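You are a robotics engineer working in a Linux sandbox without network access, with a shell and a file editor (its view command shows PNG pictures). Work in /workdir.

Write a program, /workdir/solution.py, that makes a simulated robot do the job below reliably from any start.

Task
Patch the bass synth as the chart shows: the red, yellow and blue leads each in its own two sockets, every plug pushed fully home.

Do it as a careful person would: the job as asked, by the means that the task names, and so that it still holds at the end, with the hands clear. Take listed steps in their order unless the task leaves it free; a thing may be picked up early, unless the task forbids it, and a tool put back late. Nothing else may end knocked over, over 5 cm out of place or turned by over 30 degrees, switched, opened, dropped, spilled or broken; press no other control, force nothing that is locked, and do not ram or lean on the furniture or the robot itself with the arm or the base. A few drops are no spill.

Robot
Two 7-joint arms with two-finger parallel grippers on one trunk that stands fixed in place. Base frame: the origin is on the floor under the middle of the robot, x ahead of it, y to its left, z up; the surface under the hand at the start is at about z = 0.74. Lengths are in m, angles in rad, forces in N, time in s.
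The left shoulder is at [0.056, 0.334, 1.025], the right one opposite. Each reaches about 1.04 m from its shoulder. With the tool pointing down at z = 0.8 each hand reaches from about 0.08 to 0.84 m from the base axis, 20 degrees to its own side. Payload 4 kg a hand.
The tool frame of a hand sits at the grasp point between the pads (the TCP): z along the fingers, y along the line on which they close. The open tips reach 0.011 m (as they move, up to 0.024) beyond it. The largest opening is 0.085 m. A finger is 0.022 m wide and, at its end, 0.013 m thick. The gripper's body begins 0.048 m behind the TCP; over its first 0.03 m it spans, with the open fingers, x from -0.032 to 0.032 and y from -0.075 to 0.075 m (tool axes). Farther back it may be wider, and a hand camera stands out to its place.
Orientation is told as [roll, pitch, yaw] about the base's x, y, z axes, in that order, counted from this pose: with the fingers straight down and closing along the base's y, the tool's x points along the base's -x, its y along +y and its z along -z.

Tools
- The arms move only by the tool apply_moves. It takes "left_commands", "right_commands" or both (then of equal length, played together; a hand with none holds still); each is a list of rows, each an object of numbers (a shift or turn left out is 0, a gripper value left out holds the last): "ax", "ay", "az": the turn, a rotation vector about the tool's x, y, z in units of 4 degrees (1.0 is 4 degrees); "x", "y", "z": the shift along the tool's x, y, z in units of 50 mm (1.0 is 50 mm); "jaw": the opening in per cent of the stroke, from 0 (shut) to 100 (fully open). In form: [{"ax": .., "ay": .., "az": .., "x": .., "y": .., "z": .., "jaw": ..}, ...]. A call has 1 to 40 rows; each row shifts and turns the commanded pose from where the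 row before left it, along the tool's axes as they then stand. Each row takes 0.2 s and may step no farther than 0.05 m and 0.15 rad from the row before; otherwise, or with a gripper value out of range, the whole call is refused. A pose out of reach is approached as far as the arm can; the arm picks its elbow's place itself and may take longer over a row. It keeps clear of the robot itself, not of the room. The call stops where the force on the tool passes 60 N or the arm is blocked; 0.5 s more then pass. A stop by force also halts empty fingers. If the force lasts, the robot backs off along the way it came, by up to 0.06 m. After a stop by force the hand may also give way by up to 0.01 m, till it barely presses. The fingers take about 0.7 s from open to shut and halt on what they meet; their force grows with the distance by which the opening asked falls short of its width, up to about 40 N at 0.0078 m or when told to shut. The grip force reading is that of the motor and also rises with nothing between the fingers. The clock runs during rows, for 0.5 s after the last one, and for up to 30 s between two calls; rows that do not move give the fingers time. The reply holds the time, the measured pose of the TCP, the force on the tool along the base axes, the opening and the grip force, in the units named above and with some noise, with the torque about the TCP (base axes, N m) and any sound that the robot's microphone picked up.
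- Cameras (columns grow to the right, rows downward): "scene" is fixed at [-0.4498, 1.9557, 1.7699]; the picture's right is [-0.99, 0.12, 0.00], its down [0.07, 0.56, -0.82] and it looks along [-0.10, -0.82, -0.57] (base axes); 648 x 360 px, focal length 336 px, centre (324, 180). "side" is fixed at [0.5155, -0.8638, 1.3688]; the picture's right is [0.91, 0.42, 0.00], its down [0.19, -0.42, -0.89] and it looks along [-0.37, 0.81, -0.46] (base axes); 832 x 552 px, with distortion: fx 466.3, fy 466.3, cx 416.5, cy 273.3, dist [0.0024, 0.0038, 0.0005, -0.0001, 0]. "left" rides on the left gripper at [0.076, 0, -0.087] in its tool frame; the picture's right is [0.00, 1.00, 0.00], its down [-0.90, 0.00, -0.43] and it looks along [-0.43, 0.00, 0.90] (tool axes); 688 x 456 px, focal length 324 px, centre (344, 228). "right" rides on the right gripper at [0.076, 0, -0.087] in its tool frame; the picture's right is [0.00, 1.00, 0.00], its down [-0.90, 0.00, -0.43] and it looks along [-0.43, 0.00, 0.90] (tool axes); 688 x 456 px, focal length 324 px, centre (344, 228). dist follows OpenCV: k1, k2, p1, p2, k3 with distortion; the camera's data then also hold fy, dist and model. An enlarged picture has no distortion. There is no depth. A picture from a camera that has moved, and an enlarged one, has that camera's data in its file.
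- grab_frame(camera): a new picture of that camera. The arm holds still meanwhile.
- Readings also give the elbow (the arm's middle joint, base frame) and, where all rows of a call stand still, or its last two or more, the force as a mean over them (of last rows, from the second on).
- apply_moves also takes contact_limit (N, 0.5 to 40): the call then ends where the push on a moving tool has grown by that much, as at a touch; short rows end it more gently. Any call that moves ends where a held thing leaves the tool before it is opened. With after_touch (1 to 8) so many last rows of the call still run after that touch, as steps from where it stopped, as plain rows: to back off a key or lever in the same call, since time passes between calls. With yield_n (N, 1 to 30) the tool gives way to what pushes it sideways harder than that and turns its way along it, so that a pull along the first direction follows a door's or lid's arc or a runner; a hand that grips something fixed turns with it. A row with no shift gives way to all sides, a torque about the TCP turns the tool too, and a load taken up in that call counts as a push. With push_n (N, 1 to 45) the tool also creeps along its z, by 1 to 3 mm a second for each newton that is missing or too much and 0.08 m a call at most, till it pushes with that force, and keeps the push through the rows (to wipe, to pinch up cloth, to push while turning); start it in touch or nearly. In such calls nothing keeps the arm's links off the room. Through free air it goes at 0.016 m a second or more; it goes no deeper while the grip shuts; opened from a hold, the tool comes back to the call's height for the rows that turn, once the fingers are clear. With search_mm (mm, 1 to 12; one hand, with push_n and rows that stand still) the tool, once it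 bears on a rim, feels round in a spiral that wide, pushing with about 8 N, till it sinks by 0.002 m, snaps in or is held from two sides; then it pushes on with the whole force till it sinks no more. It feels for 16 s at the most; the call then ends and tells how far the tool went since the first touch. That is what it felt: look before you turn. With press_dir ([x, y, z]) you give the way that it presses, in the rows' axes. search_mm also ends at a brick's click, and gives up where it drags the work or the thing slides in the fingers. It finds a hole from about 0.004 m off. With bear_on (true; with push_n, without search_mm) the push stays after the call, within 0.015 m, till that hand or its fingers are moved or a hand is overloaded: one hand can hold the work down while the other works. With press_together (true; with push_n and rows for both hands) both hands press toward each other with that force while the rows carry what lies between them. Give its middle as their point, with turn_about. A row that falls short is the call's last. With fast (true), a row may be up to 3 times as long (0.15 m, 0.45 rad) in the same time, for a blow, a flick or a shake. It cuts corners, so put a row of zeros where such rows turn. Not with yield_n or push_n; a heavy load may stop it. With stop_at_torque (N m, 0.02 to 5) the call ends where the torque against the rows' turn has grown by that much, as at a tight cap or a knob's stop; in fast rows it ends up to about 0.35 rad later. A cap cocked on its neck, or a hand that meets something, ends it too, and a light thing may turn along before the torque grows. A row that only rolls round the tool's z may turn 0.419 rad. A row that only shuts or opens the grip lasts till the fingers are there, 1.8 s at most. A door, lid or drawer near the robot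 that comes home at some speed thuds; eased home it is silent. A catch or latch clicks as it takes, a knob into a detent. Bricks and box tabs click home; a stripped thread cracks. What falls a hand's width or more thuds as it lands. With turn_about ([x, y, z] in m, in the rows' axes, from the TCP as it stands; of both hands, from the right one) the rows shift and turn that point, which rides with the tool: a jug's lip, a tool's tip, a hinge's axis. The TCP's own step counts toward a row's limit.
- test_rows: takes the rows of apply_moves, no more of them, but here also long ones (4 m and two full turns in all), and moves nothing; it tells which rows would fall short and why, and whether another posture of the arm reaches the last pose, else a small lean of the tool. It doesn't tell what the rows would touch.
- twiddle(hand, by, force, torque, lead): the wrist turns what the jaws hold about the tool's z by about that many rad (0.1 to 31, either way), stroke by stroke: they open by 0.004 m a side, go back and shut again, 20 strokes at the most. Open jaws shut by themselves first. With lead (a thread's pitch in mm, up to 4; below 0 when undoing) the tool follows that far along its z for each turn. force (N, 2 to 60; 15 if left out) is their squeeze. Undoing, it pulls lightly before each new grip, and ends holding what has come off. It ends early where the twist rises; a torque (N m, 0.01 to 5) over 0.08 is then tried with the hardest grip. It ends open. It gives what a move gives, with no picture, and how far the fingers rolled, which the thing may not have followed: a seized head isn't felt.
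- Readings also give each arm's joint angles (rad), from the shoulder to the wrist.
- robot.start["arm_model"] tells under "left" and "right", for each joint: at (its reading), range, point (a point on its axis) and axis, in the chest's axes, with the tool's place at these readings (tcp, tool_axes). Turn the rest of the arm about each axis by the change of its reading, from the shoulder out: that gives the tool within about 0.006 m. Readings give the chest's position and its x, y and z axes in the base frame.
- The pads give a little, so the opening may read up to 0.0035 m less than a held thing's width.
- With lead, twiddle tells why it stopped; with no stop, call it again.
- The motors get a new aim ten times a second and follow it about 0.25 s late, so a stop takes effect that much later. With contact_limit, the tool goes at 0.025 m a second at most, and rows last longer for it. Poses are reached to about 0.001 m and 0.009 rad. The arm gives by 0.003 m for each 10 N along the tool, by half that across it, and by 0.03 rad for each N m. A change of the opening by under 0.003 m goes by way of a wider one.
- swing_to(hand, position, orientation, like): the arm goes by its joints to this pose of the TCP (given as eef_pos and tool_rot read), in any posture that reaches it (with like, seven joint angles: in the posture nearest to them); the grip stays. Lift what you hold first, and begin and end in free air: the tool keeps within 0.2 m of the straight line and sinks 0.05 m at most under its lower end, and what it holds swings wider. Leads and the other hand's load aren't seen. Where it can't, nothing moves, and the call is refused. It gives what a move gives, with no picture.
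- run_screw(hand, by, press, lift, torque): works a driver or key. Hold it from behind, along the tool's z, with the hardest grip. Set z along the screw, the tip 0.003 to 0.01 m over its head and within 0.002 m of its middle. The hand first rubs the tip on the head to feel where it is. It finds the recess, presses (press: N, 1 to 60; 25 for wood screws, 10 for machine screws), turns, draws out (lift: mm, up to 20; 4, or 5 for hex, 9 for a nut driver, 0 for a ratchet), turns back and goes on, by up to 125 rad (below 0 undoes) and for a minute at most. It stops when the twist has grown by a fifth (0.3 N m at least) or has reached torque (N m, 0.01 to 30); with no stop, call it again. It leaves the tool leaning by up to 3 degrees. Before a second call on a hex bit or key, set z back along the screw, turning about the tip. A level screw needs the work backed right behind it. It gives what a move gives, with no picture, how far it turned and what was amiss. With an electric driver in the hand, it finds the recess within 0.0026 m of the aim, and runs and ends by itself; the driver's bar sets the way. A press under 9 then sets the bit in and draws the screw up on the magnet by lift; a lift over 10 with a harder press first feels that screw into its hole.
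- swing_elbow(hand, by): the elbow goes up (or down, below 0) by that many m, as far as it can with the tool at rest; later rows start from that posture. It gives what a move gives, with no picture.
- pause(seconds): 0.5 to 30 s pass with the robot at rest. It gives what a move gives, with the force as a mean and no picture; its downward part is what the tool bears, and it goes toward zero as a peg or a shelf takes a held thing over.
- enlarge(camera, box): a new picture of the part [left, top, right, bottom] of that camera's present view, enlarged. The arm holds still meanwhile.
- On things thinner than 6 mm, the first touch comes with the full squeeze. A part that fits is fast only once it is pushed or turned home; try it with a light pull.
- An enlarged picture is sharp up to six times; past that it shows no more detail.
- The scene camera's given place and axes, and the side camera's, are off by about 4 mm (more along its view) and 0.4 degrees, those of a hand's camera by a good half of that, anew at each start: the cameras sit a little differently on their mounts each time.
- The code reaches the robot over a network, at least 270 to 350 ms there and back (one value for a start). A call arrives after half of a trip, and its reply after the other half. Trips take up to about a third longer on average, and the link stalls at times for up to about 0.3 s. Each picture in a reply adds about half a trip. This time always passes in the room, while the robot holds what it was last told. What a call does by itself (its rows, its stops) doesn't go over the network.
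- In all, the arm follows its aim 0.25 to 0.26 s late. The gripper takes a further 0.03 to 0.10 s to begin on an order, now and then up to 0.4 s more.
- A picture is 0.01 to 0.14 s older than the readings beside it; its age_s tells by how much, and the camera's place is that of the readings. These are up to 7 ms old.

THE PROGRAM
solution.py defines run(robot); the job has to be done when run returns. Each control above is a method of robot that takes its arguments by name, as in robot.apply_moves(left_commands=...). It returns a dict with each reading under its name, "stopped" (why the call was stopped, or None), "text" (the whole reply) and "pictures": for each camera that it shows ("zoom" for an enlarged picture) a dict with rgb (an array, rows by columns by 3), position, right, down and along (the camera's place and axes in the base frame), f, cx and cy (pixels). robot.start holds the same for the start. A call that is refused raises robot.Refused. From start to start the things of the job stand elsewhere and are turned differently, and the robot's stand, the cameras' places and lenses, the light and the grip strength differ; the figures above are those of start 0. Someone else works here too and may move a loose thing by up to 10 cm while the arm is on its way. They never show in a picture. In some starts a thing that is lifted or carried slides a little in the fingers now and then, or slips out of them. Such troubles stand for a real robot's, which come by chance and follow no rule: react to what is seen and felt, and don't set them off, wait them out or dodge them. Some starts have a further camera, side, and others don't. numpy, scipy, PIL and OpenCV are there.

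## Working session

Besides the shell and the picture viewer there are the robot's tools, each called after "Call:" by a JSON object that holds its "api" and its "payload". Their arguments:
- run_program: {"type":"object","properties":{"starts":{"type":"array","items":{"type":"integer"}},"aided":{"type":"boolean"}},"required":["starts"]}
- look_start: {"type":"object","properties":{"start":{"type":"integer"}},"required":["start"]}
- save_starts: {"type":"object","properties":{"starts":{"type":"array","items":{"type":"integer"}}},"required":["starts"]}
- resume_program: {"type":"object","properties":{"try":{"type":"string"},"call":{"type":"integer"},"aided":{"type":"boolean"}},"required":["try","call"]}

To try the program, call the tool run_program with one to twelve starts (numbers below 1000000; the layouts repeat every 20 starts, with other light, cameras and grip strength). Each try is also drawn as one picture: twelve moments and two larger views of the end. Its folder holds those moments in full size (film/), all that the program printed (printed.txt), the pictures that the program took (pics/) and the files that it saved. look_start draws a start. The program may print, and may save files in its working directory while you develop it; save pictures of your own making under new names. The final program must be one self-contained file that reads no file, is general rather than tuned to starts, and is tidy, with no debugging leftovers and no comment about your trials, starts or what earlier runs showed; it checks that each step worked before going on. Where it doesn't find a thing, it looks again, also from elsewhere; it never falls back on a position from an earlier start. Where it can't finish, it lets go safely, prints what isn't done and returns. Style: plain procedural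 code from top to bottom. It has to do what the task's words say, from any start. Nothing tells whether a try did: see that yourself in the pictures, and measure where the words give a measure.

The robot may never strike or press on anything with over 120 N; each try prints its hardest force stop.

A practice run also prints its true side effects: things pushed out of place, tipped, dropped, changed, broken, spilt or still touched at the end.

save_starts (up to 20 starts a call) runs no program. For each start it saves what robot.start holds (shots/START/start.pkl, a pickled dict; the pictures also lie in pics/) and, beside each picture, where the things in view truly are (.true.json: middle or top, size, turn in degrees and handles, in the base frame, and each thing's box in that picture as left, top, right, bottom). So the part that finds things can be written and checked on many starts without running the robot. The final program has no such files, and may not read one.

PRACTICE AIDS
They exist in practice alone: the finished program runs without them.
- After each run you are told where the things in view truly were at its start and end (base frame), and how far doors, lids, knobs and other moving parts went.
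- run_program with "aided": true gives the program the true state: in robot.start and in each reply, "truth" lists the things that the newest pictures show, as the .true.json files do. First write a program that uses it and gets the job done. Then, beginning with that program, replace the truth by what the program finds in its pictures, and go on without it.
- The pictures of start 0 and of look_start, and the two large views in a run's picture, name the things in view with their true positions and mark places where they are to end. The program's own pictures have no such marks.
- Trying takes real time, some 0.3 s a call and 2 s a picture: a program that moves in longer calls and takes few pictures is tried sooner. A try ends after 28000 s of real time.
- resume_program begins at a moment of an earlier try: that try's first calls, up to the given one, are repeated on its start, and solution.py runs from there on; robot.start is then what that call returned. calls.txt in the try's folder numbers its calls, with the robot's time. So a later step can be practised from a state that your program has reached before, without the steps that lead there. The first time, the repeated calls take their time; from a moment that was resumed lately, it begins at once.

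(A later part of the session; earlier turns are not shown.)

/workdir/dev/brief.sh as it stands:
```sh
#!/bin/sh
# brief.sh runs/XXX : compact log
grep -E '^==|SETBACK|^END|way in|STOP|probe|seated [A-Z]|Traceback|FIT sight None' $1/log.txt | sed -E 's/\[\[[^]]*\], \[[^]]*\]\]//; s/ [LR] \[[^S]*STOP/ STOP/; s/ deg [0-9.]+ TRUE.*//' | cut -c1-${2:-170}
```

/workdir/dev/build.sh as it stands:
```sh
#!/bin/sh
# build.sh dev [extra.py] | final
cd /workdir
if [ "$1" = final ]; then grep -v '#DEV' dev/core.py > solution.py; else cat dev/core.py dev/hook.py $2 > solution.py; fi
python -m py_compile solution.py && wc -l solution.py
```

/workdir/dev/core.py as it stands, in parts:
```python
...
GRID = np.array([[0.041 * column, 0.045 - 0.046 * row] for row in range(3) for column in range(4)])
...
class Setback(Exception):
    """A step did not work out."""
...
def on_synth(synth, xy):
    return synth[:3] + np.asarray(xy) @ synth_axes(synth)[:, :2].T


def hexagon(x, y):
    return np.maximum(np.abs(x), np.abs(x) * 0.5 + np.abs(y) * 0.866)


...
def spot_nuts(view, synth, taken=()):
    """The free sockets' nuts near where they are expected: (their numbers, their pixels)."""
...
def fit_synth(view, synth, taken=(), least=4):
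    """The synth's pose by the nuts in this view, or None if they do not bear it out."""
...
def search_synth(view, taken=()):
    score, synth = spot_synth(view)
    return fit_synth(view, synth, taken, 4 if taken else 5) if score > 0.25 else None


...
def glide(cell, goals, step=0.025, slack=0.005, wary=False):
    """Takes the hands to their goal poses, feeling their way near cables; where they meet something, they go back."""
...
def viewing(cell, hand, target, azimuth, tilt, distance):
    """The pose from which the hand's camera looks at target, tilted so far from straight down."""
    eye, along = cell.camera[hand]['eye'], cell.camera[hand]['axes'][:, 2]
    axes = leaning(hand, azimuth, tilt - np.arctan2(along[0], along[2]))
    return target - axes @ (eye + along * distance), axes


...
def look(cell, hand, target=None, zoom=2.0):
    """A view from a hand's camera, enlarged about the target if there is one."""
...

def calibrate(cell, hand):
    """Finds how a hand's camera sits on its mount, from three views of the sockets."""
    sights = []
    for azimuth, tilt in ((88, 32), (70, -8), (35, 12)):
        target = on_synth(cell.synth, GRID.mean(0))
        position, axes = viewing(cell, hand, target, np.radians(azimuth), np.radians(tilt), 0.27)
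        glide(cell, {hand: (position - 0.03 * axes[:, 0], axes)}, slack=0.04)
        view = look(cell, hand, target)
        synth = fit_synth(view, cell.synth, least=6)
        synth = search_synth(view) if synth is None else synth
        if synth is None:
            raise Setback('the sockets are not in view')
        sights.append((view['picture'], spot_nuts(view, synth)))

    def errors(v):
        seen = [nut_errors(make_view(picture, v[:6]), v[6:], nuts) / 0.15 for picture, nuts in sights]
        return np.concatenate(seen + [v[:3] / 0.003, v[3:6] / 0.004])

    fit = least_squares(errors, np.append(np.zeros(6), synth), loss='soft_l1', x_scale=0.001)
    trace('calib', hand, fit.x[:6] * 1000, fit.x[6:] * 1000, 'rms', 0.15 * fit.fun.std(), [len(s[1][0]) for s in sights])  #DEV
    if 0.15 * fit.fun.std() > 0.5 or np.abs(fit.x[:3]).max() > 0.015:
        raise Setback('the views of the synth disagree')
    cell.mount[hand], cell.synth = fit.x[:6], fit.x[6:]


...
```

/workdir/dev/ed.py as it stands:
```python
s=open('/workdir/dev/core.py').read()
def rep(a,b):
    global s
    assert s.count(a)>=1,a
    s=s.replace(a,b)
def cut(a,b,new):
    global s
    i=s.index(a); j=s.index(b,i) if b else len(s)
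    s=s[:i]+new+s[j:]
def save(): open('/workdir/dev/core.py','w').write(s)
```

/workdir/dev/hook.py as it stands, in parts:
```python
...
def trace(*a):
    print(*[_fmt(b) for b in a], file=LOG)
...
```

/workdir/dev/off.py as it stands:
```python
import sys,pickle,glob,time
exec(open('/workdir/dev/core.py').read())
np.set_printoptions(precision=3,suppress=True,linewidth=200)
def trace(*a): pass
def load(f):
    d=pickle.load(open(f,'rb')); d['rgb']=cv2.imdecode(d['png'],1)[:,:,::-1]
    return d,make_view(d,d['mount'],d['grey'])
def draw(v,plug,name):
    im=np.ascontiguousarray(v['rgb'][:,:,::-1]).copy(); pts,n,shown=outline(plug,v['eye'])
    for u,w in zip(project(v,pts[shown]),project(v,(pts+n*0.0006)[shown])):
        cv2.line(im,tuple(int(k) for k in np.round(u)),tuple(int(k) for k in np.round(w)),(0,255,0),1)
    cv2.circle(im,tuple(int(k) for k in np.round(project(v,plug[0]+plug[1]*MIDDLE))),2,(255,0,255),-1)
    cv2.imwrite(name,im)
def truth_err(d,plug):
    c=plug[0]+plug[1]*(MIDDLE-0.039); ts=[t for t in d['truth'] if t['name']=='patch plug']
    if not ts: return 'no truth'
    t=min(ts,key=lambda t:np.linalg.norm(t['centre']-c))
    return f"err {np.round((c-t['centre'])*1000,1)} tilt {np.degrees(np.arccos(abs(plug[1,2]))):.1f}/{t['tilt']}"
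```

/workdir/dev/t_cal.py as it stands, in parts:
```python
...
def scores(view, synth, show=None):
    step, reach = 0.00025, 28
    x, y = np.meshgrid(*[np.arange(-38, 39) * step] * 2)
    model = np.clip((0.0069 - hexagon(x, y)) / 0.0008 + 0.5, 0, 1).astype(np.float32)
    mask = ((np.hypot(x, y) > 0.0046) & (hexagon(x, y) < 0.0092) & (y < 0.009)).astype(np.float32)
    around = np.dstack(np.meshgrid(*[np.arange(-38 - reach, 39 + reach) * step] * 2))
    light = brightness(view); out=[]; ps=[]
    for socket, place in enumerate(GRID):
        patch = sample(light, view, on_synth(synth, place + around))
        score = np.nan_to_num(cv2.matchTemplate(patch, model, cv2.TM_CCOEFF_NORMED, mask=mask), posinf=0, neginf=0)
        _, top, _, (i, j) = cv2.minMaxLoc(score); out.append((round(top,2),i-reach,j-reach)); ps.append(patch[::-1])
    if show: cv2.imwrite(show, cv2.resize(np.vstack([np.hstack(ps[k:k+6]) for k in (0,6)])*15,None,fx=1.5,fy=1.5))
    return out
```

```bash
cd /workdir; python - <<'EOF'
exec(open('dev/ed.py').read())
rep("np.clip((0.0069 - hexagon(x, y)) / 0.0008 + 0.5, 0, 1)", "np.clip((0.0067 - hexagon(x, y)) / 0.0012 + 0.5, 0, 1)")
rep("""        score = np.nan_to_num(cv2.matchTemplate(patch, model, cv2.TM_CCOEFF_NORMED, mask=mask), posinf=0, neginf=0)
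        _, top, _, (i, j) = cv2.minMaxLoc(score)
        if top > 0.86 and""", """        patch = cv2.GaussianBlur(patch, (0, 0), 1.2)
        score = np.nan_to_num(cv2.matchTemplate(patch, model, cv2.TM_CCOEFF_NORMED, mask=mask), posinf=0, neginf=0)
        _, top, _, (i, j) = cv2.minMaxLoc(score)
        if top > 0.87 and""")
cut("def calibrate(cell, hand):", "    def errors(v):", '''def socket_sights(cell, hand):
    """Takes a hand to one place after another over the sockets, and gives (picture, nuts, synth) where it sees them."""
    target = on_synth(cell.synth, GRID.mean(0))
    for azimuth, tilt in ((88, 32), (70, -8), (35, 12), (60, 24), (90, 8), (45, -2)):
        position, axes = viewing(cell, hand, target, np.radians(azimuth), np.radians(tilt), 0.27)
        try:
            glide(cell, {hand: (position - 0.03 * axes[:, 0], axes)}, slack=0.04)
        except Setback:
            continue
        view = look(cell, hand, target)
        synth = fit_synth(view, cell.synth, least=6)
        synth = search_synth(view) if synth is None else synth
        if synth is not None:
            yield view['picture'], spot_nuts(view, synth), synth


def calibrate(cell, hand):
    """Finds how a hand's camera sits on its mount, from three views of the sockets."""
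    sights = list(itertools.islice(socket_sights(cell, hand), 3))
    if len(sights) < 3:
        raise Setback('the sockets are not in view')

''')
rep("for picture, nuts in sights]", "for picture, nuts, _ in sights]")
rep("np.append(np.zeros(6), synth), loss='soft_l1', x_scale=0.001)", "np.append(np.zeros(6), sights[-1][2]), loss='soft_l1', x_scale=0.001)")
save()
EOF
diff dev/core_v7.py dev/core.py; cat dev/hook.py | head -80; cat dev/t_cal.py; ls; ls runs 2>/dev/null | tail
```

```text
169c169
<     model = np.clip((0.0069 - hexagon(x, y)) / 0.0008 + 0.5, 0, 1).astype(np.float32)
---
>     model = np.clip((0.0067 - hexagon(x, y)) / 0.0012 + 0.5, 0, 1).astype(np.float32)
177a178
>         patch = cv2.GaussianBlur(patch, (0, 0), 1.2)
180c181
<         if top > 0.86 and 0 < min(i, j) and max(i, j) < 2 * reach:
---
>         if top > 0.87 and 0 < min(i, j) and max(i, j) < 2 * reach:
752,756c753,756
< def calibrate(cell, hand):
<     """Finds how a hand's camera sits on its mount, from three views of the sockets."""
<     sights = []
<     for azimuth, tilt in ((88, 32), (70, -8), (35, 12)):
<         target = on_synth(cell.synth, GRID.mean(0))
---
> def socket_sights(cell, hand):
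>     """Takes a hand to one place after another over the sockets, and gives (picture, nuts, synth) where it sees them."""
>     target = on_synth(cell.synth, GRID.mean(0))
>     for azimuth, tilt in ((88, 32), (70, -8), (35, 12), (60, 24), (90, 8), (45, -2)):
758c758,761
<         glide(cell, {hand: (position - 0.03 * axes[:, 0], axes)}, slack=0.04)
---
>         try:
>             glide(cell, {hand: (position - 0.03 * axes[:, 0], axes)}, slack=0.04)
>         except Setback:
>             continue
762,764c765,773
<         if synth is None:
<             raise Setback('the sockets are not in view')
<         sights.append((view['picture'], spot_nuts(view, synth)))
---
>         if synth is not None:
>             yield view['picture'], spot_nuts(view, synth), synth
> 
> 
> def calibrate(cell, hand):
>     """Finds how a hand's camera sits on its mount, from three views of the sockets."""
>     sights = list(itertools.islice(socket_sights(cell, hand), 3))
>     if len(sights) < 3:
>         raise Setback('the sockets are not in view')
767c776
<         seen = [nut_errors(make_view(picture, v[:6]), v[6:], nuts) / 0.15 for picture, nuts in sights]
---
>         seen = [nut_errors(make_view(picture, v[:6]), v[6:], nuts) / 0.15 for picture, nuts, _ in sights]
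770c779
<     fit = least_squares(errors, np.append(np.zeros(6), synth), loss='soft_l1', x_scale=0.001)
---
>     fit = least_squares(errors, np.append(np.zeros(6), sights[-1][2]), loss='soft_l1', x_scale=0.001)


# ======================= dev hooks
import sys, pickle, time
np.set_printoptions(precision=4, suppress=True, linewidth=220)
LOG = open('log.txt', 'w', buffering=1)
DEV = SimpleNamespace(n=0, truth=[], cell=None, calls=0)
def _fmt(a):
    if isinstance(a, (float, np.floating)): return f'{a:.3f}'
    if isinstance(a, np.ndarray): return str(np.round(a, 4 if np.abs(a).max(initial=0) < 1.5 else 1).tolist())
    if isinstance(a, (list, tuple)): return '(' + ', '.join(_fmt(b) for b in a) + ')'
    if isinstance(a, dict): return '{' + ', '.join(f'{k}: {_fmt(b)}' for k, b in a.items()) + '}'
    return str(a)
def trace(*a):
    print(*[_fmt(b) for b in a], file=LOG)
def trace_move(cell, rows):
    r = cell.reading; DEV.cell = cell
    f = sys._getframe(1); names = []
    while f and len(names) < 4:
        names.append(f.f_code.co_name); f = f.f_back
    extra = [l for l in r['text'].split('\n') if l and not l.startswith(('left', 'right', 'chest', 'time', 'stopped'))]
    print(f"~{r['time']:.1f} #{cell.robot.calls} {'<'.join(names[1:])}", *[f"{h[0].upper()} {r[h + '_eef_pos']} F{r[h + '_ft_force']} o{r[h + '_opening']} q{np.round(r[h + '_joint angles'], 1).tolist()} e{r[h + '_elbow'][2]:.2f}" for h in rows], ('STOP ' + r['stopped'][:110]) if r['stopped'] else '', *extra, file=LOG)
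def trace_picture(cell, hand, picture):
    DEV.n += 1; DEV.cell = cell
    ok, png = cv2.imencode('.png', picture['rgb'][:, :, ::-1])
    d = dict({k: v for k, v in picture.items() if k != 'rgb'}, png=png, mount=cell.mount[hand], grey=cell.grey[hand], pose=pose(cell, hand), hand=hand,
             synth=cell.synth.copy(), held=dict(cell.held), seated=dict(cell.seated), truth=cell.robot.truth, caller=sys._getframe(2).f_code.co_name)
    pickle.dump(d, open(f'v{DEV.n:03d}.pkl', 'wb'))
    picture['n'] = DEV.n
    print(f'[v{DEV.n:03d} {hand} {d["caller"]}]', file=LOG)
def _true_plug(cell, centre):
    t = [t for t in cell.robot.truth if t['name'] == 'patch plug']
    return min(t, key=lambda t: np.linalg.norm(t['centre'] - centre)) if t else None
def trace_fit(cell, what, views, plug, ref=None, hand=None):
    if plug is None:
        return trace(' FIT', what, None)
    centre = plug[0] + plug[1] * (MIDDLE - 0.039); t = _true_plug(cell, centre)
    msg = [' FIT', what, agreement(views, plug), plug]
    if ref is not None: msg += ['d', np.round((plug[0] - ref[0]) * 1000, 1) + 0.0, 'deg', np.degrees(np.arccos(min(1, plug[1] @ ref[1])))]
    if t: msg += ['TRUE err', np.round((centre - t['centre']) * 1000, 1), 'tilt', np.degrees(np.arccos(abs(plug[1, 2]))), t['tilt']]
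    if hand:
        g = in_tool(cell, hand, plug); s = -g[0, 0] / g[1, 0]
        msg += ['theta', np.degrees(np.arctan2(-g[1, 0], g[1, 2])), 'slid', s * 1000, 'g', (g[0, 2] + s * g[1, 2]) * 1000, 'y', g[0, 1] * 1000]
    trace(*msg)
    for v in views:
        im = np.ascontiguousarray(v['rgb'][:, :, ::-1]).copy()
        pts, _, shown = outline(plug, v['eye'])
        for u in project(v, pts[shown]): cv2.circle(im, tuple(int(k) for k in np.round(u)), 2, (0, 255, 0), -1)
        cv2.circle(im, tuple(int(k) for k in np.round(project(v, plug[0] + plug[1] * MIDDLE))), 3, (255, 0, 255), -1)
        cv2.imwrite(f"f{v['picture']['n']:03d}.jpg", im)
def trace_tip(cell, hand, socket):
    trace('  tip-hole', (tip_of(cell, hand) - hole(cell, socket)) * 1000)
def trace_hang(cell, holder):
    if not HANG: return
    for k in range(6):
        cell.robot.grab_frame(camera='scene')
        a = in_world(cell, holder, cell.held[holder])
        trace('  hang', [(np.array(t['centre']) - a[0], t['tilt'], t['yaw']) for t in cell.robot.truth if t['name'] == 'patch plug' and t['centre'][2] > 0.76], a[1])
def trace_state(cell, colour):
    d = {k: v for k, v in vars(cell).items() if k not in ('robot', 'reading')}
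    pickle.dump(d, open(f's{cell.robot.calls:03d}.pkl', 'wb'))
    trace(f'== step #{cell.robot.calls} t={cell.reading["time"]:.0f}', colour, 'held', list(cell.held), 'unfit', list(cell.unfit), 'seated', list(cell.seated), 'doubtful', list(cell.doubtful))
HANG = False
TIME_LIMIT = 1800
class _Spy:
    def __init__(self, robot):
        self._r = robot; self.start = robot.start; self.Refused = robot.Refused; self.truth = robot.start.get('truth', []); self.calls = 0
    def __getattr__(self, name):
        def call(**kw):
            r = getattr(self._r, name)(**kw); self.calls += 1
            if r.get('pictures') and 'truth' in r: self.truth = r['truth']
            return r
        return call
_run = run
def run(robot):
    t = time.process_time()
    try:
        _run(_Spy(robot))
    finally:
        trace('END cpu', time.process_time() - t)
exec(open('/workdir/dev/off.py').read())
import json
from PIL import Image
def pic(f):
    d=json.load(open(f.replace('.png','.json'))); d['rgb']=np.array(Image.open(f).convert('RGB')); return d
def scores(view, synth, show=None):
    step, reach = 0.00025, 28
    x, y = np.meshgrid(*[np.arange(-38, 39) * step] * 2)
    model = np.clip((0.0069 - hexagon(x, y)) / 0.0008 + 0.5, 0, 1).astype(np.float32)
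    mask = ((np.hypot(x, y) > 0.0046) & (hexagon(x, y) < 0.0092) & (y < 0.009)).astype(np.float32)
    around = np.dstack(np.meshgrid(*[np.arange(-38 - reach, 39 + reach) * step] * 2))
    light = brightness(view); out=[]; ps=[]
    for socket, place in enumerate(GRID):
        patch = sample(light, view, on_synth(synth, place + around))
        score = np.nan_to_num(cv2.matchTemplate(patch, model, cv2.TM_CCOEFF_NORMED, mask=mask), posinf=0, neginf=0)
        _, top, _, (i, j) = cv2.minMaxLoc(score); out.append((round(top,2),i-reach,j-reach)); ps.append(patch[::-1])
    if show: cv2.imwrite(show, cv2.resize(np.vstack([np.hstack(ps[k:k+6]) for k in (0,6)])*15,None,fx=1.5,fy=1.5))
    return out
__pycache__
dev
pics
runs
shots
solution.py
start0
summ.py
030_start15004
030_start16005
030_start17006
030_start18008
030_start19009
030_start20010
030_start21011
030_start22007
030_start23014
030_start24003
```

```bash
cd /workdir; cat > dev/x_cal.py <<'EOF'
_ss = socket_sights
def socket_sights(cell, hand):
    return itertools.islice(_ss(cell, hand), 3, None)
def _run(robot, old=_run):
    class Stop(Exception): pass
    def stop(cell):
        trace('synth', cell.synth, [t for t in cell.robot.truth if 'synth' in t['name']]); raise Stop
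    globals()['lead_order'] = stop
    try: old(robot)
    except Stop: pass
EOF
sh dev/build.sh dev dev/x_cal.py; cat dev/sum.sh
```

```text
1494 solution.py
#!/bin/sh
for r in runs/$1_start*; do echo $r $(stat -c %y $r/v001.pkl $r/log.txt | cut -c12-19) $(grep -c '^== step' $r/log.txt) steps, probes $(grep 'probe depth' $r/log.txt | awk '{printf "%.0f ", $3}'); sh dev/brief.sh $r 150 | grep -E 'SETBACK|STOP|None' | grep -v -E 'close_on<take STOP|push_home.* STOP|find_opening.* STOP' | uniq -c | head -${2:-8}; done
```

Call:
{"api": "run_program", "payload": {"starts": [15004,0,2,12,13,16], "aided": true}}

```text
start 15004: the program ran to its end; ended at 113 s after 39 calls; force stops 0; side effects: none; picture: runs/032_start15004/film.png
truly, at the start (base frame, m): patch lead middle [0.364, 0.142, 0.743]; patch plug middle [0.394, 0.316, 0.747], turned -10.0 degrees; patch plug middle [0.333, -0.031, 0.747], turned -10.0 degrees; patch lead middle [0.371, -0.035, 0.743]; patch plug middle [0.382, 0.141, 0.747], turned -4.0 degrees; patch plug middle [0.359, -0.21, 0.747], turned -4.0 degrees; patch lead middle [0.442, 0.008, 0.743]; patch plug middle [0.447, 0.184, 0.747], turned -2.0 degrees; patch plug middle [0.437, -0.168, 0.747], turned -2.0 degrees; bass synth tone knob middle [0.537, 0.134, 0.805], turned to 200.0 degrees (shut 0.0, open 300.0); bass synth tune knob middle [0.599, 0.129, 0.805], turned to 150.0 degrees (shut 0.0, open 300.0); bass synth decay knob middle [0.532, 0.072, 0.805], turned to 120.0 degrees (shut 0.0, open 300.0); bass synth rate knob middle [0.594, 0.067, 0.805], turned to 90.0 degrees (shut 0.0, open 300.0); diffuser block middle [0.412, -0.376, 0.78], turned -92.0 degrees; diffuser block middle [0.34, -0.377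, 0.78], turned -86.0 degrees; diffuser block middle [0.484, -0.377, 0.78], turned -92.0 degrees
truly, at the end (base frame, m): patch lead middle [0.364, 0.142, 0.743]; patch plug middle [0.394, 0.316, 0.747], turned -10.0 degrees; patch plug middle [0.333, -0.031, 0.747], turned -10.0 degrees; patch lead middle [0.371, -0.035, 0.743]; patch plug middle [0.382, 0.141, 0.747], turned -4.0 degrees; patch plug middle [0.359, -0.21, 0.747], turned -4.0 degrees; patch lead middle [0.442, 0.008, 0.743]; patch plug middle [0.447, 0.184, 0.747], turned -2.0 degrees; patch plug middle [0.437, -0.168, 0.747], turned -2.0 degrees; diffuser block middle [0.412, -0.376, 0.78], turned -92.0 degrees; diffuser block middle [0.484, -0.377, 0.78], turned -92.0 degrees; diffuser block middle [0.34, -0.377, 0.78], turned -86.0 degrees; diffuser block middle [0.556, -0.375, 0.78], turned -93.0 degrees; diffuser block middle [0.412, -0.456, 0.755], turned -90.0 degrees; diffuser block middle [0.484, -0.46, 0.755], turned -93.0 degrees; diffuser block middle [0.34, -0.458, 0.755], turned -91.0 degrees
truly, parts that move: bass synth tone knob turns from 0 (shut) to 300 (open) degrees: 200 at the start, 200 to 200 on the way, 200 at the end; bass synth tune knob turns from 0 (shut) to 300 (open) degrees: 150 at the start, 150 to 150 on the way, 150 at the end; bass synth decay knob turns from 0 (shut) to 300 (open) degrees: 120 at the start, 120 to 120 on the way, 120 at the end; bass synth rate knob turns from 0 (shut) to 300 (open) degrees: 90 at the start, 90 to 90 on the way, 90 at the end

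start 0: the program ran to its end; ended at 95 s after 34 calls; force stops 0; side effects: none; picture: runs/032_start0/film.png
truly, at the start (base frame, m): patch lead middle [0.293, 0.153, 0.743]; patch plug middle [0.258, 0.326, 0.747], turned 11.0 degrees; patch plug middle [0.329, -0.019, 0.747], turned 11.0 degrees; patch lead middle [0.349, 0.017, 0.743]; patch plug middle [0.329, 0.192, 0.747], turned 7.0 degrees; patch plug middle [0.369, -0.158, 0.747], turned 7.0 degrees; patch lead middle [0.413, 0.15, 0.743]; patch plug middle [0.439, 0.324, 0.747], turned -9.0 degrees; patch plug middle [0.386, -0.024, 0.747], turned -9.0 degrees; bass synth middle [0.52, 0.05, 0.769], turned -88.0 degrees; bass synth tone knob middle [0.477, 0.177, 0.805], turned to 200.0 degrees (shut 0.0, open 300.0); bass synth rate knob middle [0.541, 0.117, 0.805], turned to 90.0 degrees (shut 0.0, open 300.0); bass synth decay knob middle [0.479, 0.115, 0.805], turned to 120.0 degrees (shut 0.0, open 300.0); bass synth tune knob middle [0.539, 0.179, 0.805], turned to 150.0 degrees (shut 0.0, open 300.0); diffuser block middle [0.506, -0.325, 0.78], turned -93.0 degrees; diffuser block middle [0.578, -0.33, 0.78], turned -94.0 degrees
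truly, at the end (base frame, m): patch lead middle [0.293, 0.153, 0.743]; patch plug middle [0.258, 0.326, 0.747], turned 11.0 degrees; patch plug middle [0.329, -0.019, 0.747], turned 11.0 degrees; patch lead middle [0.349, 0.017, 0.743]; patch plug middle [0.329, 0.192, 0.747], turned 7.0 degrees; patch plug middle [0.369, -0.158, 0.747], turned 7.0 degrees; patch lead middle [0.413, 0.15, 0.743]; patch plug middle [0.439, 0.324, 0.747], turned -9.0 degrees; patch plug middle [0.386, -0.024, 0.747], turned -9.0 degrees; diffuser block middle [0.434, -0.327, 0.78], turned -92.0 degrees; diffuser block middle [0.362, -0.326, 0.78], turned -92.0 degrees; diffuser block middle [0.506, -0.325, 0.78], turned -93.0 degrees; diffuser block middle [0.434, -0.41, 0.755], turned -93.0 degrees; diffuser block middle [0.29, -0.327, 0.78], turned -86.0 degrees; diffuser block middle [0.362, -0.406, 0.755], turned -90.0 degrees; diffuser block middle [0.506, -0.407, 0.755], turned -91.0 degrees
truly, parts that move: bass synth tone knob turns from 0 (shut) to 300 (open) degrees: 200 at the start, 200 to 200 on the way, 200 at the end; bass synth rate knob turns from 0 (shut) to 300 (open) degrees: 90 at the start, 90 to 90 on the way, 90 at the end; bass synth decay knob turns from 0 (shut) to 300 (open) degrees: 120 at the start, 120 to 120 on the way, 120 at the end; bass synth tune knob turns from 0 (shut) to 300 (open) degrees: 150 at the start, 150 to 150 on the way, 150 at the end

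start 2: the program ran to its end; ended at 99 s after 34 calls; force stops 0; side effects: none; picture: runs/032_start2/film.png
truly, at the start (base frame, m): patch lead middle [0.301, -0.024, 0.743]; patch plug middle [0.311, 0.151, 0.747], turned -3.0 degrees; patch plug middle [0.29, -0.2, 0.747], turned -3.0 degrees; patch lead middle [0.347, -0.089, 0.743]; patch plug middle [0.352, 0.087, 0.747], turned -2.0 degrees; patch plug middle [0.342, -0.265, 0.747], turned -2.0 degrees; patch lead middle [0.429, -0.037, 0.743]; patch plug middle [0.424, 0.139, 0.747], turned 2.0 degrees; patch plug middle [0.435, -0.213, 0.747], turned 2.0 degrees; bass synth tone knob middle [0.529, 0.102, 0.805], turned to 200.0 degrees (shut 0.0, open 300.0); bass synth decay knob middle [0.523, 0.04, 0.805], turned to 120.0 degrees (shut 0.0, open 300.0); bass synth tune knob middle [0.591, 0.095, 0.805], turned to 150.0 degrees (shut 0.0, open 300.0); bass synth rate knob middle [0.584, 0.033, 0.805], turned to 90.0 degrees (shut 0.0, open 300.0); bass synth middle [0.556, -0.03, 0.769], turned -96.0 degrees; diffuser block middle [0.434, -0.427, 0.78], turned -92.0 degrees; diffuser block middle [0.362, -0.426, 0.78], turned -92.0 degrees
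truly, at the end (base frame, m): patch lead middle [0.301, -0.024, 0.743]; patch plug middle [0.311, 0.151, 0.747], turned -3.0 degrees; patch plug middle [0.29, -0.2, 0.747], turned -3.0 degrees; patch lead middle [0.347, -0.089, 0.743]; patch plug middle [0.352, 0.087, 0.747], turned -2.0 degrees; patch plug middle [0.342, -0.265, 0.747], turned -2.0 degrees; patch lead middle [0.429, -0.037, 0.743]; patch plug middle [0.424, 0.139, 0.747], turned 2.0 degrees; patch plug middle [0.435, -0.213, 0.747], turned 2.0 degrees; diffuser block middle [0.434, -0.427, 0.78], turned -92.0 degrees; diffuser block middle [0.362, -0.426, 0.78], turned -92.0 degrees; diffuser block middle [0.506, -0.425, 0.78], turned -93.0 degrees; diffuser block middle [0.29, -0.427, 0.78], turned -86.0 degrees; demo tin middle [0.395, 0.44, 0.748], turned -90.0 degrees; strap lock box middle [0.485, 0.44, 0.749], turned -86.0 degrees; diffuser block middle [0.578, -0.43, 0.78], turned -94.0 degrees
truly, parts that move: bass synth tone knob turns from 0 (shut) to 300 (open) degrees: 200 at the start, 200 to 200 on the way, 200 at the end; bass synth decay knob turns from 0 (shut) to 300 (open) degrees: 120 at the start, 120 to 120 on the way, 120 at the end; bass synth tune knob turns from 0 (shut) to 300 (open) degrees: 150 at the start, 150 to 150 on the way, 150 at the end; bass synth rate knob turns from 0 (shut) to 300 (open) degrees: 90 at the start, 90 to 90 on the way, 90 at the end

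start 12: the program ran to its end; ended at 105 s after 35 calls; force stops 0; side effects: none; picture: runs/032_start12/film.png
truly, at the start (base frame, m): patch lead middle [0.262, 0.062, 0.743]; patch plug middle [0.259, 0.238, 0.747], turned 1.0 degrees; patch plug middle [0.264, -0.114, 0.747], turned 1.0 degrees; patch lead middle [0.369, 0.13, 0.743]; patch plug middle [0.369, 0.306, 0.747], turned 0.0 degrees; patch plug middle [0.37, -0.046, 0.747], turned 0.0 degrees; patch lead middle [0.399, 0.008, 0.743]; patch plug middle [0.406, 0.184, 0.747], turned -2.0 degrees; patch plug middle [0.393, -0.168, 0.747], turned -2.0 degrees; bass synth tone knob middle [0.499, 0.148, 0.805], turned to 200.0 degrees (shut 0.0, open 300.0); bass synth tune knob middle [0.56, 0.144, 0.805], turned to 150.0 degrees (shut 0.0, open 300.0); bass synth decay knob middle [0.495, 0.086, 0.805], turned to 120.0 degrees (shut 0.0, open 300.0); bass synth rate knob middle [0.557, 0.082, 0.805], turned to 90.0 degrees (shut 0.0, open 300.0); diffuser block middle [0.434, -0.327, 0.78], turned -92.0 degrees; diffuser block middle [0.362, -0.326, 0.78], turned -92.0 degrees; bass synth middle [0.531, 0.018, 0.769], turned -93.0 degrees
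truly, at the end (base frame, m): patch lead middle [0.262, 0.062, 0.743]; patch plug middle [0.259, 0.238, 0.747], turned 1.0 degrees; patch plug middle [0.264, -0.114, 0.747], turned 1.0 degrees; patch lead middle [0.369, 0.13, 0.743]; patch plug middle [0.369, 0.306, 0.747], turned 0.0 degrees; patch plug middle [0.37, -0.046, 0.747], turned 0.0 degrees; patch lead middle [0.399, 0.008, 0.743]; patch plug middle [0.406, 0.184, 0.747], turned -2.0 degrees; patch plug middle [0.393, -0.168, 0.747], turned -2.0 degrees; diffuser block middle [0.434, -0.327, 0.78], turned -92.0 degrees; diffuser block middle [0.362, -0.326, 0.78], turned -92.0 degrees; diffuser block middle [0.506, -0.325, 0.78], turned -93.0 degrees; diffuser block middle [0.434, -0.41, 0.755], turned -93.0 degrees; diffuser block middle [0.29, -0.327, 0.78], turned -86.0 degrees; diffuser block middle [0.362, -0.406, 0.755], turned -90.0 degrees; diffuser block middle [0.506, -0.407, 0.755], turned -91.0 degrees
truly, parts that move: bass synth tone knob turns from 0 (shut) to 300 (open) degrees: 200 at the start, 200 to 200 on the way, 200 at the end; bass synth tune knob turns from 0 (shut) to 300 (open) degrees: 150 at the start, 150 to 150 on the way, 150 at the end; bass synth decay knob turns from 0 (shut) to 300 (open) degrees: 120 at the start, 120 to 120 on the way, 120 at the end; bass synth rate knob turns from 0 (shut) to 300 (open) degrees: 90 at the start, 90 to 90 on the way, 90 at the end

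start 13: the program ran to its end; ended at 94 s after 34 calls; force stops 0; side effects: none; picture: runs/032_start13/film.png
truly, at the start (base frame, m): patch lead middle [0.276, 0.015, 0.743]; patch plug middle [0.285, 0.191, 0.747], turned -3.0 degrees; patch plug middle [0.268, -0.161, 0.747], turned -3.0 degrees; patch lead middle [0.352, 0.021, 0.743]; patch plug middle [0.348, 0.197, 0.747], turned 1.0 degrees; patch plug middle [0.355, -0.155, 0.747], turned 1.0 degrees; patch lead middle [0.413, 0.088, 0.743]; patch plug middle [0.415, 0.264, 0.747], turned -1.0 degrees; patch plug middle [0.41, -0.088, 0.747], turned -1.0 degrees; bass synth tone knob middle [0.534, 0.077, 0.805], turned to 200.0 degrees (shut 0.0, open 300.0); bass synth tune knob middle [0.595, 0.071, 0.805], turned to 150.0 degrees (shut 0.0, open 300.0); bass synth decay knob middle [0.528, 0.015, 0.805], turned to 120.0 degrees (shut 0.0, open 300.0); bass synth rate knob middle [0.59, 0.009, 0.805], turned to 90.0 degrees (shut 0.0, open 300.0); bass synth middle [0.562, -0.054, 0.769], turned -95.0 degrees; strap lock box middle [0.485, 0.44, 0.749], turned -86.0 degrees; demo tin middle [0.395, 0.44, 0.748], turned -90.0 degrees
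truly, at the end (base frame, m): patch lead middle [0.276, 0.015, 0.743]; patch plug middle [0.285, 0.191, 0.747], turned -3.0 degrees; patch plug middle [0.268, -0.161, 0.747], turned -3.0 degrees; patch lead middle [0.352, 0.021, 0.743]; patch plug middle [0.348, 0.197, 0.747], turned 1.0 degrees; patch plug middle [0.355, -0.155, 0.747], turned 1.0 degrees; patch lead middle [0.413, 0.088, 0.743]; patch plug middle [0.415, 0.264, 0.747], turned -1.0 degrees; patch plug middle [0.41, -0.088, 0.747], turned -1.0 degrees; diffuser block middle [0.434, -0.427, 0.78], turned -92.0 degrees; diffuser block middle [0.362, -0.426, 0.78], turned -92.0 degrees; diffuser block middle [0.506, -0.425, 0.78], turned -93.0 degrees; diffuser block middle [0.29, -0.427, 0.78], turned -86.0 degrees; demo tin middle [0.395, 0.44, 0.748], turned -90.0 degrees; strap lock box middle [0.485, 0.44, 0.749], turned -86.0 degrees; diffuser block middle [0.578, -0.43, 0.78], turned -94.0 degrees
truly, parts that move: bass synth tone knob turns from 0 (shut) to 300 (open) degrees: 200 at the start, 200 to 200 on the way, 200 at the end; bass synth tune knob turns from 0 (shut) to 300 (open) degrees: 150 at the start, 150 to 150 on the way, 150 at the end; bass synth decay knob turns from 0 (shut) to 300 (open) degrees: 120 at the start, 120 to 120 on the way, 120 at the end; bass synth rate knob turns from 0 (shut) to 300 (open) degrees: 90 at the start, 90 to 90 on the way, 90 at the end

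start 16: the program ran to its end; ended at 103 s after 35 calls; force stops 0; side effects: none; picture: runs/032_start16/film.png
truly, at the start (base frame, m): patch lead middle [0.343, 0.035, 0.743]; patch plug middle [0.329, 0.21, 0.747], turned 4.0 degrees; patch plug middle [0.356, -0.141, 0.747], turned 4.0 degrees; patch lead middle [0.416, 0.007, 0.743]; patch plug middle [0.413, 0.183, 0.747], turned 1.0 degrees; patch plug middle [0.419, -0.169, 0.747], turned 1.0 degrees; patch lead middle [0.488, 0.112, 0.743]; patch plug middle [0.485, 0.288, 0.747], turned 1.0 degrees; patch plug middle [0.491, -0.064, 0.747], turned 1.0 degrees; bass synth tone knob middle [0.56, 0.207, 0.805], turned to 200.0 degrees (shut 0.0, open 300.0); bass synth decay knob middle [0.565, 0.146, 0.805], turned to 120.0 degrees (shut 0.0, open 300.0); bass synth tune knob middle [0.621, 0.213, 0.805], turned to 150.0 degrees (shut 0.0, open 300.0); bass synth rate knob middle [0.627, 0.151, 0.805], turned to 90.0 degrees (shut 0.0, open 300.0); bass synth middle [0.61, 0.083, 0.769], turned -85.0 degrees; diffuser block middle [0.412, -0.326, 0.78], turned -92.0 degrees; diffuser block middle [0.484, -0.327, 0.78], turned -92.0 degrees
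truly, at the end (base frame, m): patch lead middle [0.343, 0.035, 0.743]; patch plug middle [0.329, 0.21, 0.747], turned 4.0 degrees; patch plug middle [0.356, -0.141, 0.747], turned 4.0 degrees; patch lead middle [0.416, 0.007, 0.743]; patch plug middle [0.413, 0.183, 0.747], turned 1.0 degrees; patch plug middle [0.419, -0.169, 0.747], turned 1.0 degrees; patch lead middle [0.488, 0.112, 0.743]; patch plug middle [0.485, 0.288, 0.747], turned 1.0 degrees; patch plug middle [0.491, -0.064, 0.747], turned 1.0 degrees; diffuser block middle [0.412, -0.326, 0.78], turned -92.0 degrees; diffuser block middle [0.484, -0.327, 0.78], turned -92.0 degrees; diffuser block middle [0.34, -0.327, 0.78], turned -86.0 degrees; diffuser block middle [0.412, -0.406, 0.755], turned -90.0 degrees; diffuser block middle [0.556, -0.325, 0.78], turned -93.0 degrees; diffuser block middle [0.484, -0.41, 0.755], turned -93.0 degrees; diffuser block middle [0.34, -0.408, 0.755], turned -91.0 degrees
truly, parts that move: bass synth tone knob turns from 0 (shut) to 300 (open) degrees: 200 at the start, 200 to 200 on the way, 200 at the end; bass synth decay knob turns from 0 (shut) to 300 (open) degrees: 120 at the start, 120 to 120 on the way, 120 at the end; bass synth tune knob turns from 0 (shut) to 300 (open) degrees: 150 at the start, 150 to 150 on the way, 150 at the end; bass synth rate knob turns from 0 (shut) to 300 (open) degrees: 90 at the start, 90 to 90 on the way, 90 at the end
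```

```bash
cd /workdir; for r in runs/032_start*; do echo $r; grep -E '^(calib|synth|SETBACK)|STOP' $r/log.txt | cut -c1-330; cat $r/printed.txt; done; for r in runs/029_start*; do echo $r; grep -E '^(calib)' $r/log.txt | cut -c1-200; done
```

```text
runs/032_start0
synth [0.5209, 0.0454, 0.7982, 0.0288] [520.9, 45.4, 0.2, 28.8] (0, 12)
calib right [-2.8, -1.8, 0.7, -0.2, -0.5, -0.5] [518.1, 47.5, 798.2, 28.9] rms 0.053 (11, 12, 11)
calib left [-0.5, -0.4, -1.9, -4.7, 0.2, -0.7] [519.3, 48.7, 797.6, 27.2] rms 0.050 (11, 12, 12)
synth [0.5193, 0.0487, 0.7976, 0.0272] ({name: bass synth decay knob, centre: (0.479, 0.115, 0.805), handles: ((0.479, 0.115, 0.807)), moves: turns, axis: (0.000, 0.000, -1.000), pivot: (0.479, 0.115, 0.796), now: 120.000, shut_open: (0.000, 300.000)}, {name: bass synth rate knob, centre: (0.541, 0.117, 0.805), handles: ((0.541,
runs/032_start12
synth [0.5259, 0.0111, 0.7974, -0.0606] [525.9, 11.1, -0.6, -60.6] (0, 12)
calib right [-0.7, -2.8, 3.1, 4.5, 5.9, -0.2] [527.8, 15.5, 798.6, -60.9] rms 0.052 (12, 12, 11)
calib left [-0.8, 0.1, -2.6, 0.5, 2.9, -2.6] [528.6, 15.2, 798.7, -55.7] rms 0.088 (11, 12, 12)
synth [0.5286, 0.0152, 0.7987, -0.0557] ({name: bass synth decay knob, centre: (0.495, 0.086, 0.805), handles: ((0.495, 0.086, 0.807)), moves: turns, axis: (0.000, 0.000, -1.000), pivot: (0.495, 0.086, 0.796), now: 120.000, shut_open: (0.000, 300.000)}, {name: bass synth rate knob, centre: (0.557, 0.082, 0.805), handles: ((0.557
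runs/032_start13
synth [0.5567, -0.0551, 0.7984, -0.0913] [556.7, -55.1, 0.4, -91.3] (0, 12)
calib right [1.7, -0.6, -1.2, -1.8, 0.9, -1.5] [558.8, -55.4, 798.9, -89.1] rms 0.071 (12, 12, 11)
calib left [-0.9, 0.6, 0.7, 1.7, -0.7, 0.2] [559.2, -56.6, 797.2, -95.5] rms 0.046 (11, 12, 12)
synth [0.5592, -0.0566, 0.7972, -0.0955] ({name: bass synth decay knob, centre: (0.528, 0.015, 0.805), handles: ((0.528, 0.015, 0.807)), moves: turns, axis: (0.000, 0.000, -1.000), pivot: (0.528, 0.015, 0.796), now: 120.000, shut_open: (0.000, 300.000)}, {name: bass synth rate knob, centre: (0.590, 0.009, 0.805), handles: ((0.59
runs/032_start15004
synth [0.5622, 0.0032, 0.797, -0.0843] [562.2, 3.2, -1.0, -84.3] (0, 12)
calib right [2.2, 1.4, -4.6, -3.0, -0.7, -0.9] [564.0, 0.2, 799.5, -83.3] rms 0.075 (12, 12, 11)
calib left [1.8, 0.9, -6.8, 0.3, -0.9, 1.0] [565.3, 1.0, 798.6, -85.5] rms 0.058 (11, 12, 12)
synth [0.5653, 0.001, 0.7986, -0.0855] ({name: bass synth decay knob, centre: (0.532, 0.072, 0.805), handles: ((0.532, 0.072, 0.807)), moves: turns, axis: (0.000, 0.000, -1.000), pivot: (0.532, 0.072, 0.796), now: 120.000, shut_open: (0.000, 300.000)}, {name: bass synth rate knob, centre: (0.594, 0.067, 0.805), handles: ((0.594,
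runs/032_start16
synth [0.6063, 0.0861, 0.7973, 0.0843] [606.3, 86.1, -0.7, 84.3] (0, 12)
calib right [0.5, 3.2, -2.0, -2.0, 3.0, -0.1] [609.0, 81.3, 798.6, 84.2] rms 0.045 (11, 12, 12)
calib left [1.5, -2.0, -2.3, -3.6, 1.6, 0.1] [607.8, 80.9, 798.4, 81.5] rms 0.047 (11, 12, 11)
synth [0.6078, 0.0809, 0.7984, 0.0815] ({name: bass synth decay knob, centre: (0.565, 0.146, 0.805), handles: ((0.565, 0.146, 0.807)), moves: turns, axis: (0.000, 0.000, -1.000), pivot: (0.565, 0.146, 0.796), now: 120.000, shut_open: (0.000, 300.000)}, {name: bass synth rate knob, centre: (0.627, 0.151, 0.805), handles: ((0.627,
runs/032_start2
synth [0.5524, -0.0358, 0.8005, -0.1035] [552.4, -35.8, 2.5, -103.5] (0, 12)
calib right [-0.5, -3.0, 3.2, -1.6, 4.2, -1.6] [553.5, -32.4, 798.9, -102.5] rms 0.060 (12, 12, 11)
calib left [-1.3, 1.1, -1.6, 4.4, 1.3, -1.8] [554.4, -31.4, 798.3, -103.3] rms 0.043 (11, 12, 12)
synth [0.5544, -0.0314, 0.7983, -0.1033] ({name: bass synth decay knob, centre: (0.523, 0.040, 0.805), handles: ((0.523, 0.040, 0.807)), moves: turns, axis: (0.000, 0.000, -1.000), pivot: (0.523, 0.040, 0.796), now: 120.000, shut_open: (0.000, 300.000)}, {name: bass synth rate knob, centre: (0.584, 0.033, 0.805), handles: ((0.58
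runs/029_start40
calib right [0.1, 2.3, -3.4, 4.3, 2.3, 1.4] [519.0, 48.8, 798.2, 23.0] rms 0.059 (12, 12, 12)
calib left [-0.0, -1.8, 5.3, -0.1, 0.9, 3.5] [517.7, 47.9, 798.8, 28.5] rms 0.050 (12, 11, 11)
runs/029_start41
calib right [1.0, -0.9, 1.3, 0.0, 1.1, -1.6] [545.5, 31.5, 798.4, -157.9] rms 0.029 (12, 12, 11)
calib left [-1.8, 1.4, 1.2, -1.7, 1.4, -0.8] [547.1, 32.1, 798.0, -159.2] rms 0.052 (12, 11, 12)
runs/029_start43
calib right [-2.5, 0.5, 2.1, 3.0, 4.7, 5.4] [560.2, -32.3, 798.5, -46.4] rms 0.162 (12, 12, 11)
calib left [-1.1, -3.5, 4.8, -5.4, 1.2, 3.9] [559.8, -33.7, 798.5, -47.2] rms 0.135 (12, 11, 11)
runs/029_start44
calib right [0.3, 0.4, 4.8, 3.3, 2.4, 1.0] [564.4, 1.8, 798.5, -79.0] rms 0.045 (12, 12, 11)
calib left [-2.4, -0.5, 8.0, 1.8, -3.0, 1.0] [562.8, 1.3, 797.9, -79.0] rms 0.093 (12, 11, 12)
runs/029_start47
calib right [1.5, 2.1, 0.4, 1.1, -1.4, 2.8] [642.2, 37.4, 798.1, -199.6] rms 0.075 (12, 12, 11)
calib left [0.9, 0.3, -4.5, 0.6, 3.5, -1.8] [641.3, 36.8, 798.6, -199.0] rms 0.042 (12, 11, 12)
runs/029_start48
calib right [2.1, 0.8, 0.2, -0.0, 0.1, -0.9] [534.1, 1.0, 798.3, 53.9] rms 0.049 (12, 11, 12)
calib left [0.2, 0.5, -0.1, 1.2, 2.2, 2.3] [534.9, 0.6, 798.3, 53.3] rms 0.050 (12, 12, 11)
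runs/029_start50
calib right [1.3, -3.4, -2.0, 3.4, -1.3, 1.3] [645.1, 39.3, 798.3, 126.6] rms 0.081 (12, 11, 12)
calib left [-0.0, 2.3, -4.2, -0.9, 1.5, 2.3] [645.9, 39.4, 798.4, 130.3] rms 0.041 (12, 12, 12)
runs/029_start54
calib right [2.6, -1.0, 0.8, -1.9, -0.5, 4.6] [626.0, -1.5, 798.5, 55.9] rms 0.035 (12, 11, 12)
calib left [-0.7, 0.7, -2.2, -3.7, -0.0, -0.0] [625.8, -0.1, 798.6, 59.7] rms 0.031 (12, 12, 11)
```

```bash
cd /workdir; cp dev/core.py dev/core_v8.py; sh dev/build.sh final; cp solution.py dev/final_v3.py; ls shots | tr '\n' ' '; ls shots/30000 shots/30000/pics; cat shots/30000/pics/*left.json
```

```text
1379 solution.py
0 1 10 11 12 13 14 15 16 17 18 19 2 3 30000 30001 30002 30003 30004 30005 30006 30007 30008 30009 30010 30011 30012 30013 30014 30015 30016 30017 30018 30019 4 5 6 7 8 9 shots/30000:
pics
start.pkl

shots/30000/pics:
000_left.json
000_left.png
000_left.true.json
000_right.json
000_right.png
000_right.true.json
000_scene.json
000_scene.png
000_scene.true.json
000_side.json
000_side.png
000_side.true.json
{"position": [0.4032, 0.2576, 1.1109], "right": [-0.0004, 1.0, -0.0025], "down": [0.9025, 0.0015, 0.4306], "along": [0.4306, -0.0021, -0.9025], "f": 324.4, "cx": 344.0, "cy": 228.0, "age_s": 0.105}
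```

Call:
{"api": "save_starts", "payload": {"starts": [31000,31001,31002,31003,31004,31005,31006,31007,31008,31009,31010,31011,31012,31013,31014,31015,31016,31017,31018,31019]}}

```text
shots/31000: start.pkl, pics/000_scene.true.json, pics/000_right.true.json, pics/000_left.true.json, pics/000_side.true.json
shots/31001: start.pkl, pics/000_scene.true.json, pics/000_right.true.json, pics/000_left.true.json, pics/000_side.true.json
shots/31002: start.pkl, pics/000_scene.true.json, pics/000_right.true.json, pics/000_left.true.json, pics/000_side.true.json
shots/31003: start.pkl, pics/000_scene.true.json, pics/000_right.true.json, pics/000_left.true.json, pics/000_side.true.json
shots/31004: start.pkl, pics/000_scene.true.json, pics/000_right.true.json, pics/000_left.true.json, pics/000_side.true.json
shots/31005: start.pkl, pics/000_scene.true.json, pics/000_right.true.json, pics/000_left.true.json, pics/000_side.true.json
shots/31006: start.pkl, pics/000_scene.true.json, pics/000_right.true.json, pics/000_left.true.json, pics/000_side.true.json
shots/31007: start.pkl, pics/000_scene.true.json, pics/000_right.true.json, pics/000_left.true.json, pics/000_side.true.json
shots/31008: start.pkl, pics/000_scene.true.json, pics/000_right.true.json, pics/000_left.true.json, pics/000_side.true.json
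shots/31009: start.pkl, pics/000_scene.true.json, pics/000_right.true.json, pics/000_left.true.json, pics/000_side.true.json
shots/31010: start.pkl, pics/000_scene.true.json, pics/000_right.true.json, pics/000_left.true.json, pics/000_side.true.json
shots/31011: start.pkl, pics/000_scene.true.json, pics/000_right.true.json, pics/000_left.true.json, pics/000_side.true.json
shots/31012: start.pkl, pics/000_scene.true.json, pics/000_right.true.json, pics/000_left.true.json, pics/000_side.true.json
shots/31013: start.pkl, pics/000_scene.true.json, pics/000_right.true.json, pics/000_left.true.json, pics/000_side.true.json
shots/31014: start.pkl, pics/000_scene.true.json, pics/000_right.true.json, pics/000_left.true.json, pics/000_side.true.json
shots/31015: start.pkl, pics/000_scene.true.json, pics/000_right.true.json, pics/000_left.true.json, pics/000_side.true.json
shots/31016: start.pkl, pics/000_scene.true.json, pics/000_right.true.json, pics/000_left.true.json, pics/000_side.true.json
shots/31017: start.pkl, pics/000_scene.true.json, pics/000_right.true.json, pics/000_left.true.json, pics/000_side.true.json
shots/31018: start.pkl, pics/000_scene.true.json, pics/000_right.true.json, pics/000_left.true.json, pics/000_side.true.json
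shots/31019: start.pkl, pics/000_scene.true.json, pics/000_right.true.json, pics/000_left.true.json, pics/000_side.true.json
```

Call:
{"api": "save_starts", "payload": {"starts": [32000,32001,32002,32003,32004,32005,32006,32007,32008,32009,32010,32011,32012,32013,32014,32015,32016,32017,32018,32019]}}

```text
shots/32000: start.pkl, pics/000_scene.true.json, pics/000_right.true.json, pics/000_left.true.json, pics/000_side.true.json
shots/32001: start.pkl, pics/000_scene.true.json, pics/000_right.true.json, pics/000_left.true.json, pics/000_side.true.json
shots/32002: start.pkl, pics/000_scene.true.json, pics/000_right.true.json, pics/000_left.true.json, pics/000_side.true.json
shots/32003: start.pkl, pics/000_scene.true.json, pics/000_right.true.json, pics/000_left.true.json, pics/000_side.true.json
shots/32004: start.pkl, pics/000_scene.true.json, pics/000_right.true.json, pics/000_left.true.json, pics/000_side.true.json
shots/32005: start.pkl, pics/000_scene.true.json, pics/000_right.true.json, pics/000_left.true.json, pics/000_side.true.json
shots/32006: start.pkl, pics/000_scene.true.json, pics/000_right.true.json, pics/000_left.true.json, pics/000_side.true.json
shots/32007: start.pkl, pics/000_scene.true.json, pics/000_right.true.json, pics/000_left.true.json, pics/000_side.true.json
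shots/32008: start.pkl, pics/000_scene.true.json, pics/000_right.true.json, pics/000_left.true.json, pics/000_side.true.json
shots/32009: start.pkl, pics/000_scene.true.json, pics/000_right.true.json, pics/000_left.true.json, pics/000_side.true.json
shots/32010: start.pkl, pics/000_scene.true.json, pics/000_right.true.json, pics/000_left.true.json, pics/000_side.true.json
shots/32011: start.pkl, pics/000_scene.true.json, pics/000_right.true.json, pics/000_left.true.json, pics/000_side.true.json
shots/32012: start.pkl, pics/000_scene.true.json, pics/000_right.true.json, pics/000_left.true.json, pics/000_side.true.json
shots/32013: start.pkl, pics/000_scene.true.json, pics/000_right.true.json, pics/000_left.true.json, pics/000_side.true.json
shots/32014: start.pkl, pics/000_scene.true.json, pics/000_right.true.json, pics/000_left.true.json, pics/000_side.true.json
shots/32015: start.pkl, pics/000_scene.true.json, pics/000_right.true.json, pics/000_left.true.json, pics/000_side.true.json
shots/32016: start.pkl, pics/000_scene.true.json, pics/000_right.true.json, pics/000_left.true.json, pics/000_side.true.json
shots/32017: start.pkl, pics/000_scene.true.json, pics/000_right.true.json, pics/000_left.true.json, pics/000_side.true.json
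shots/32018: start.pkl, pics/000_scene.true.json, pics/000_right.true.json, pics/000_left.true.json, pics/000_side.true.json
shots/32019: start.pkl, pics/000_scene.true.json, pics/000_right.true.json, pics/000_left.true.json, pics/000_side.true.json
```

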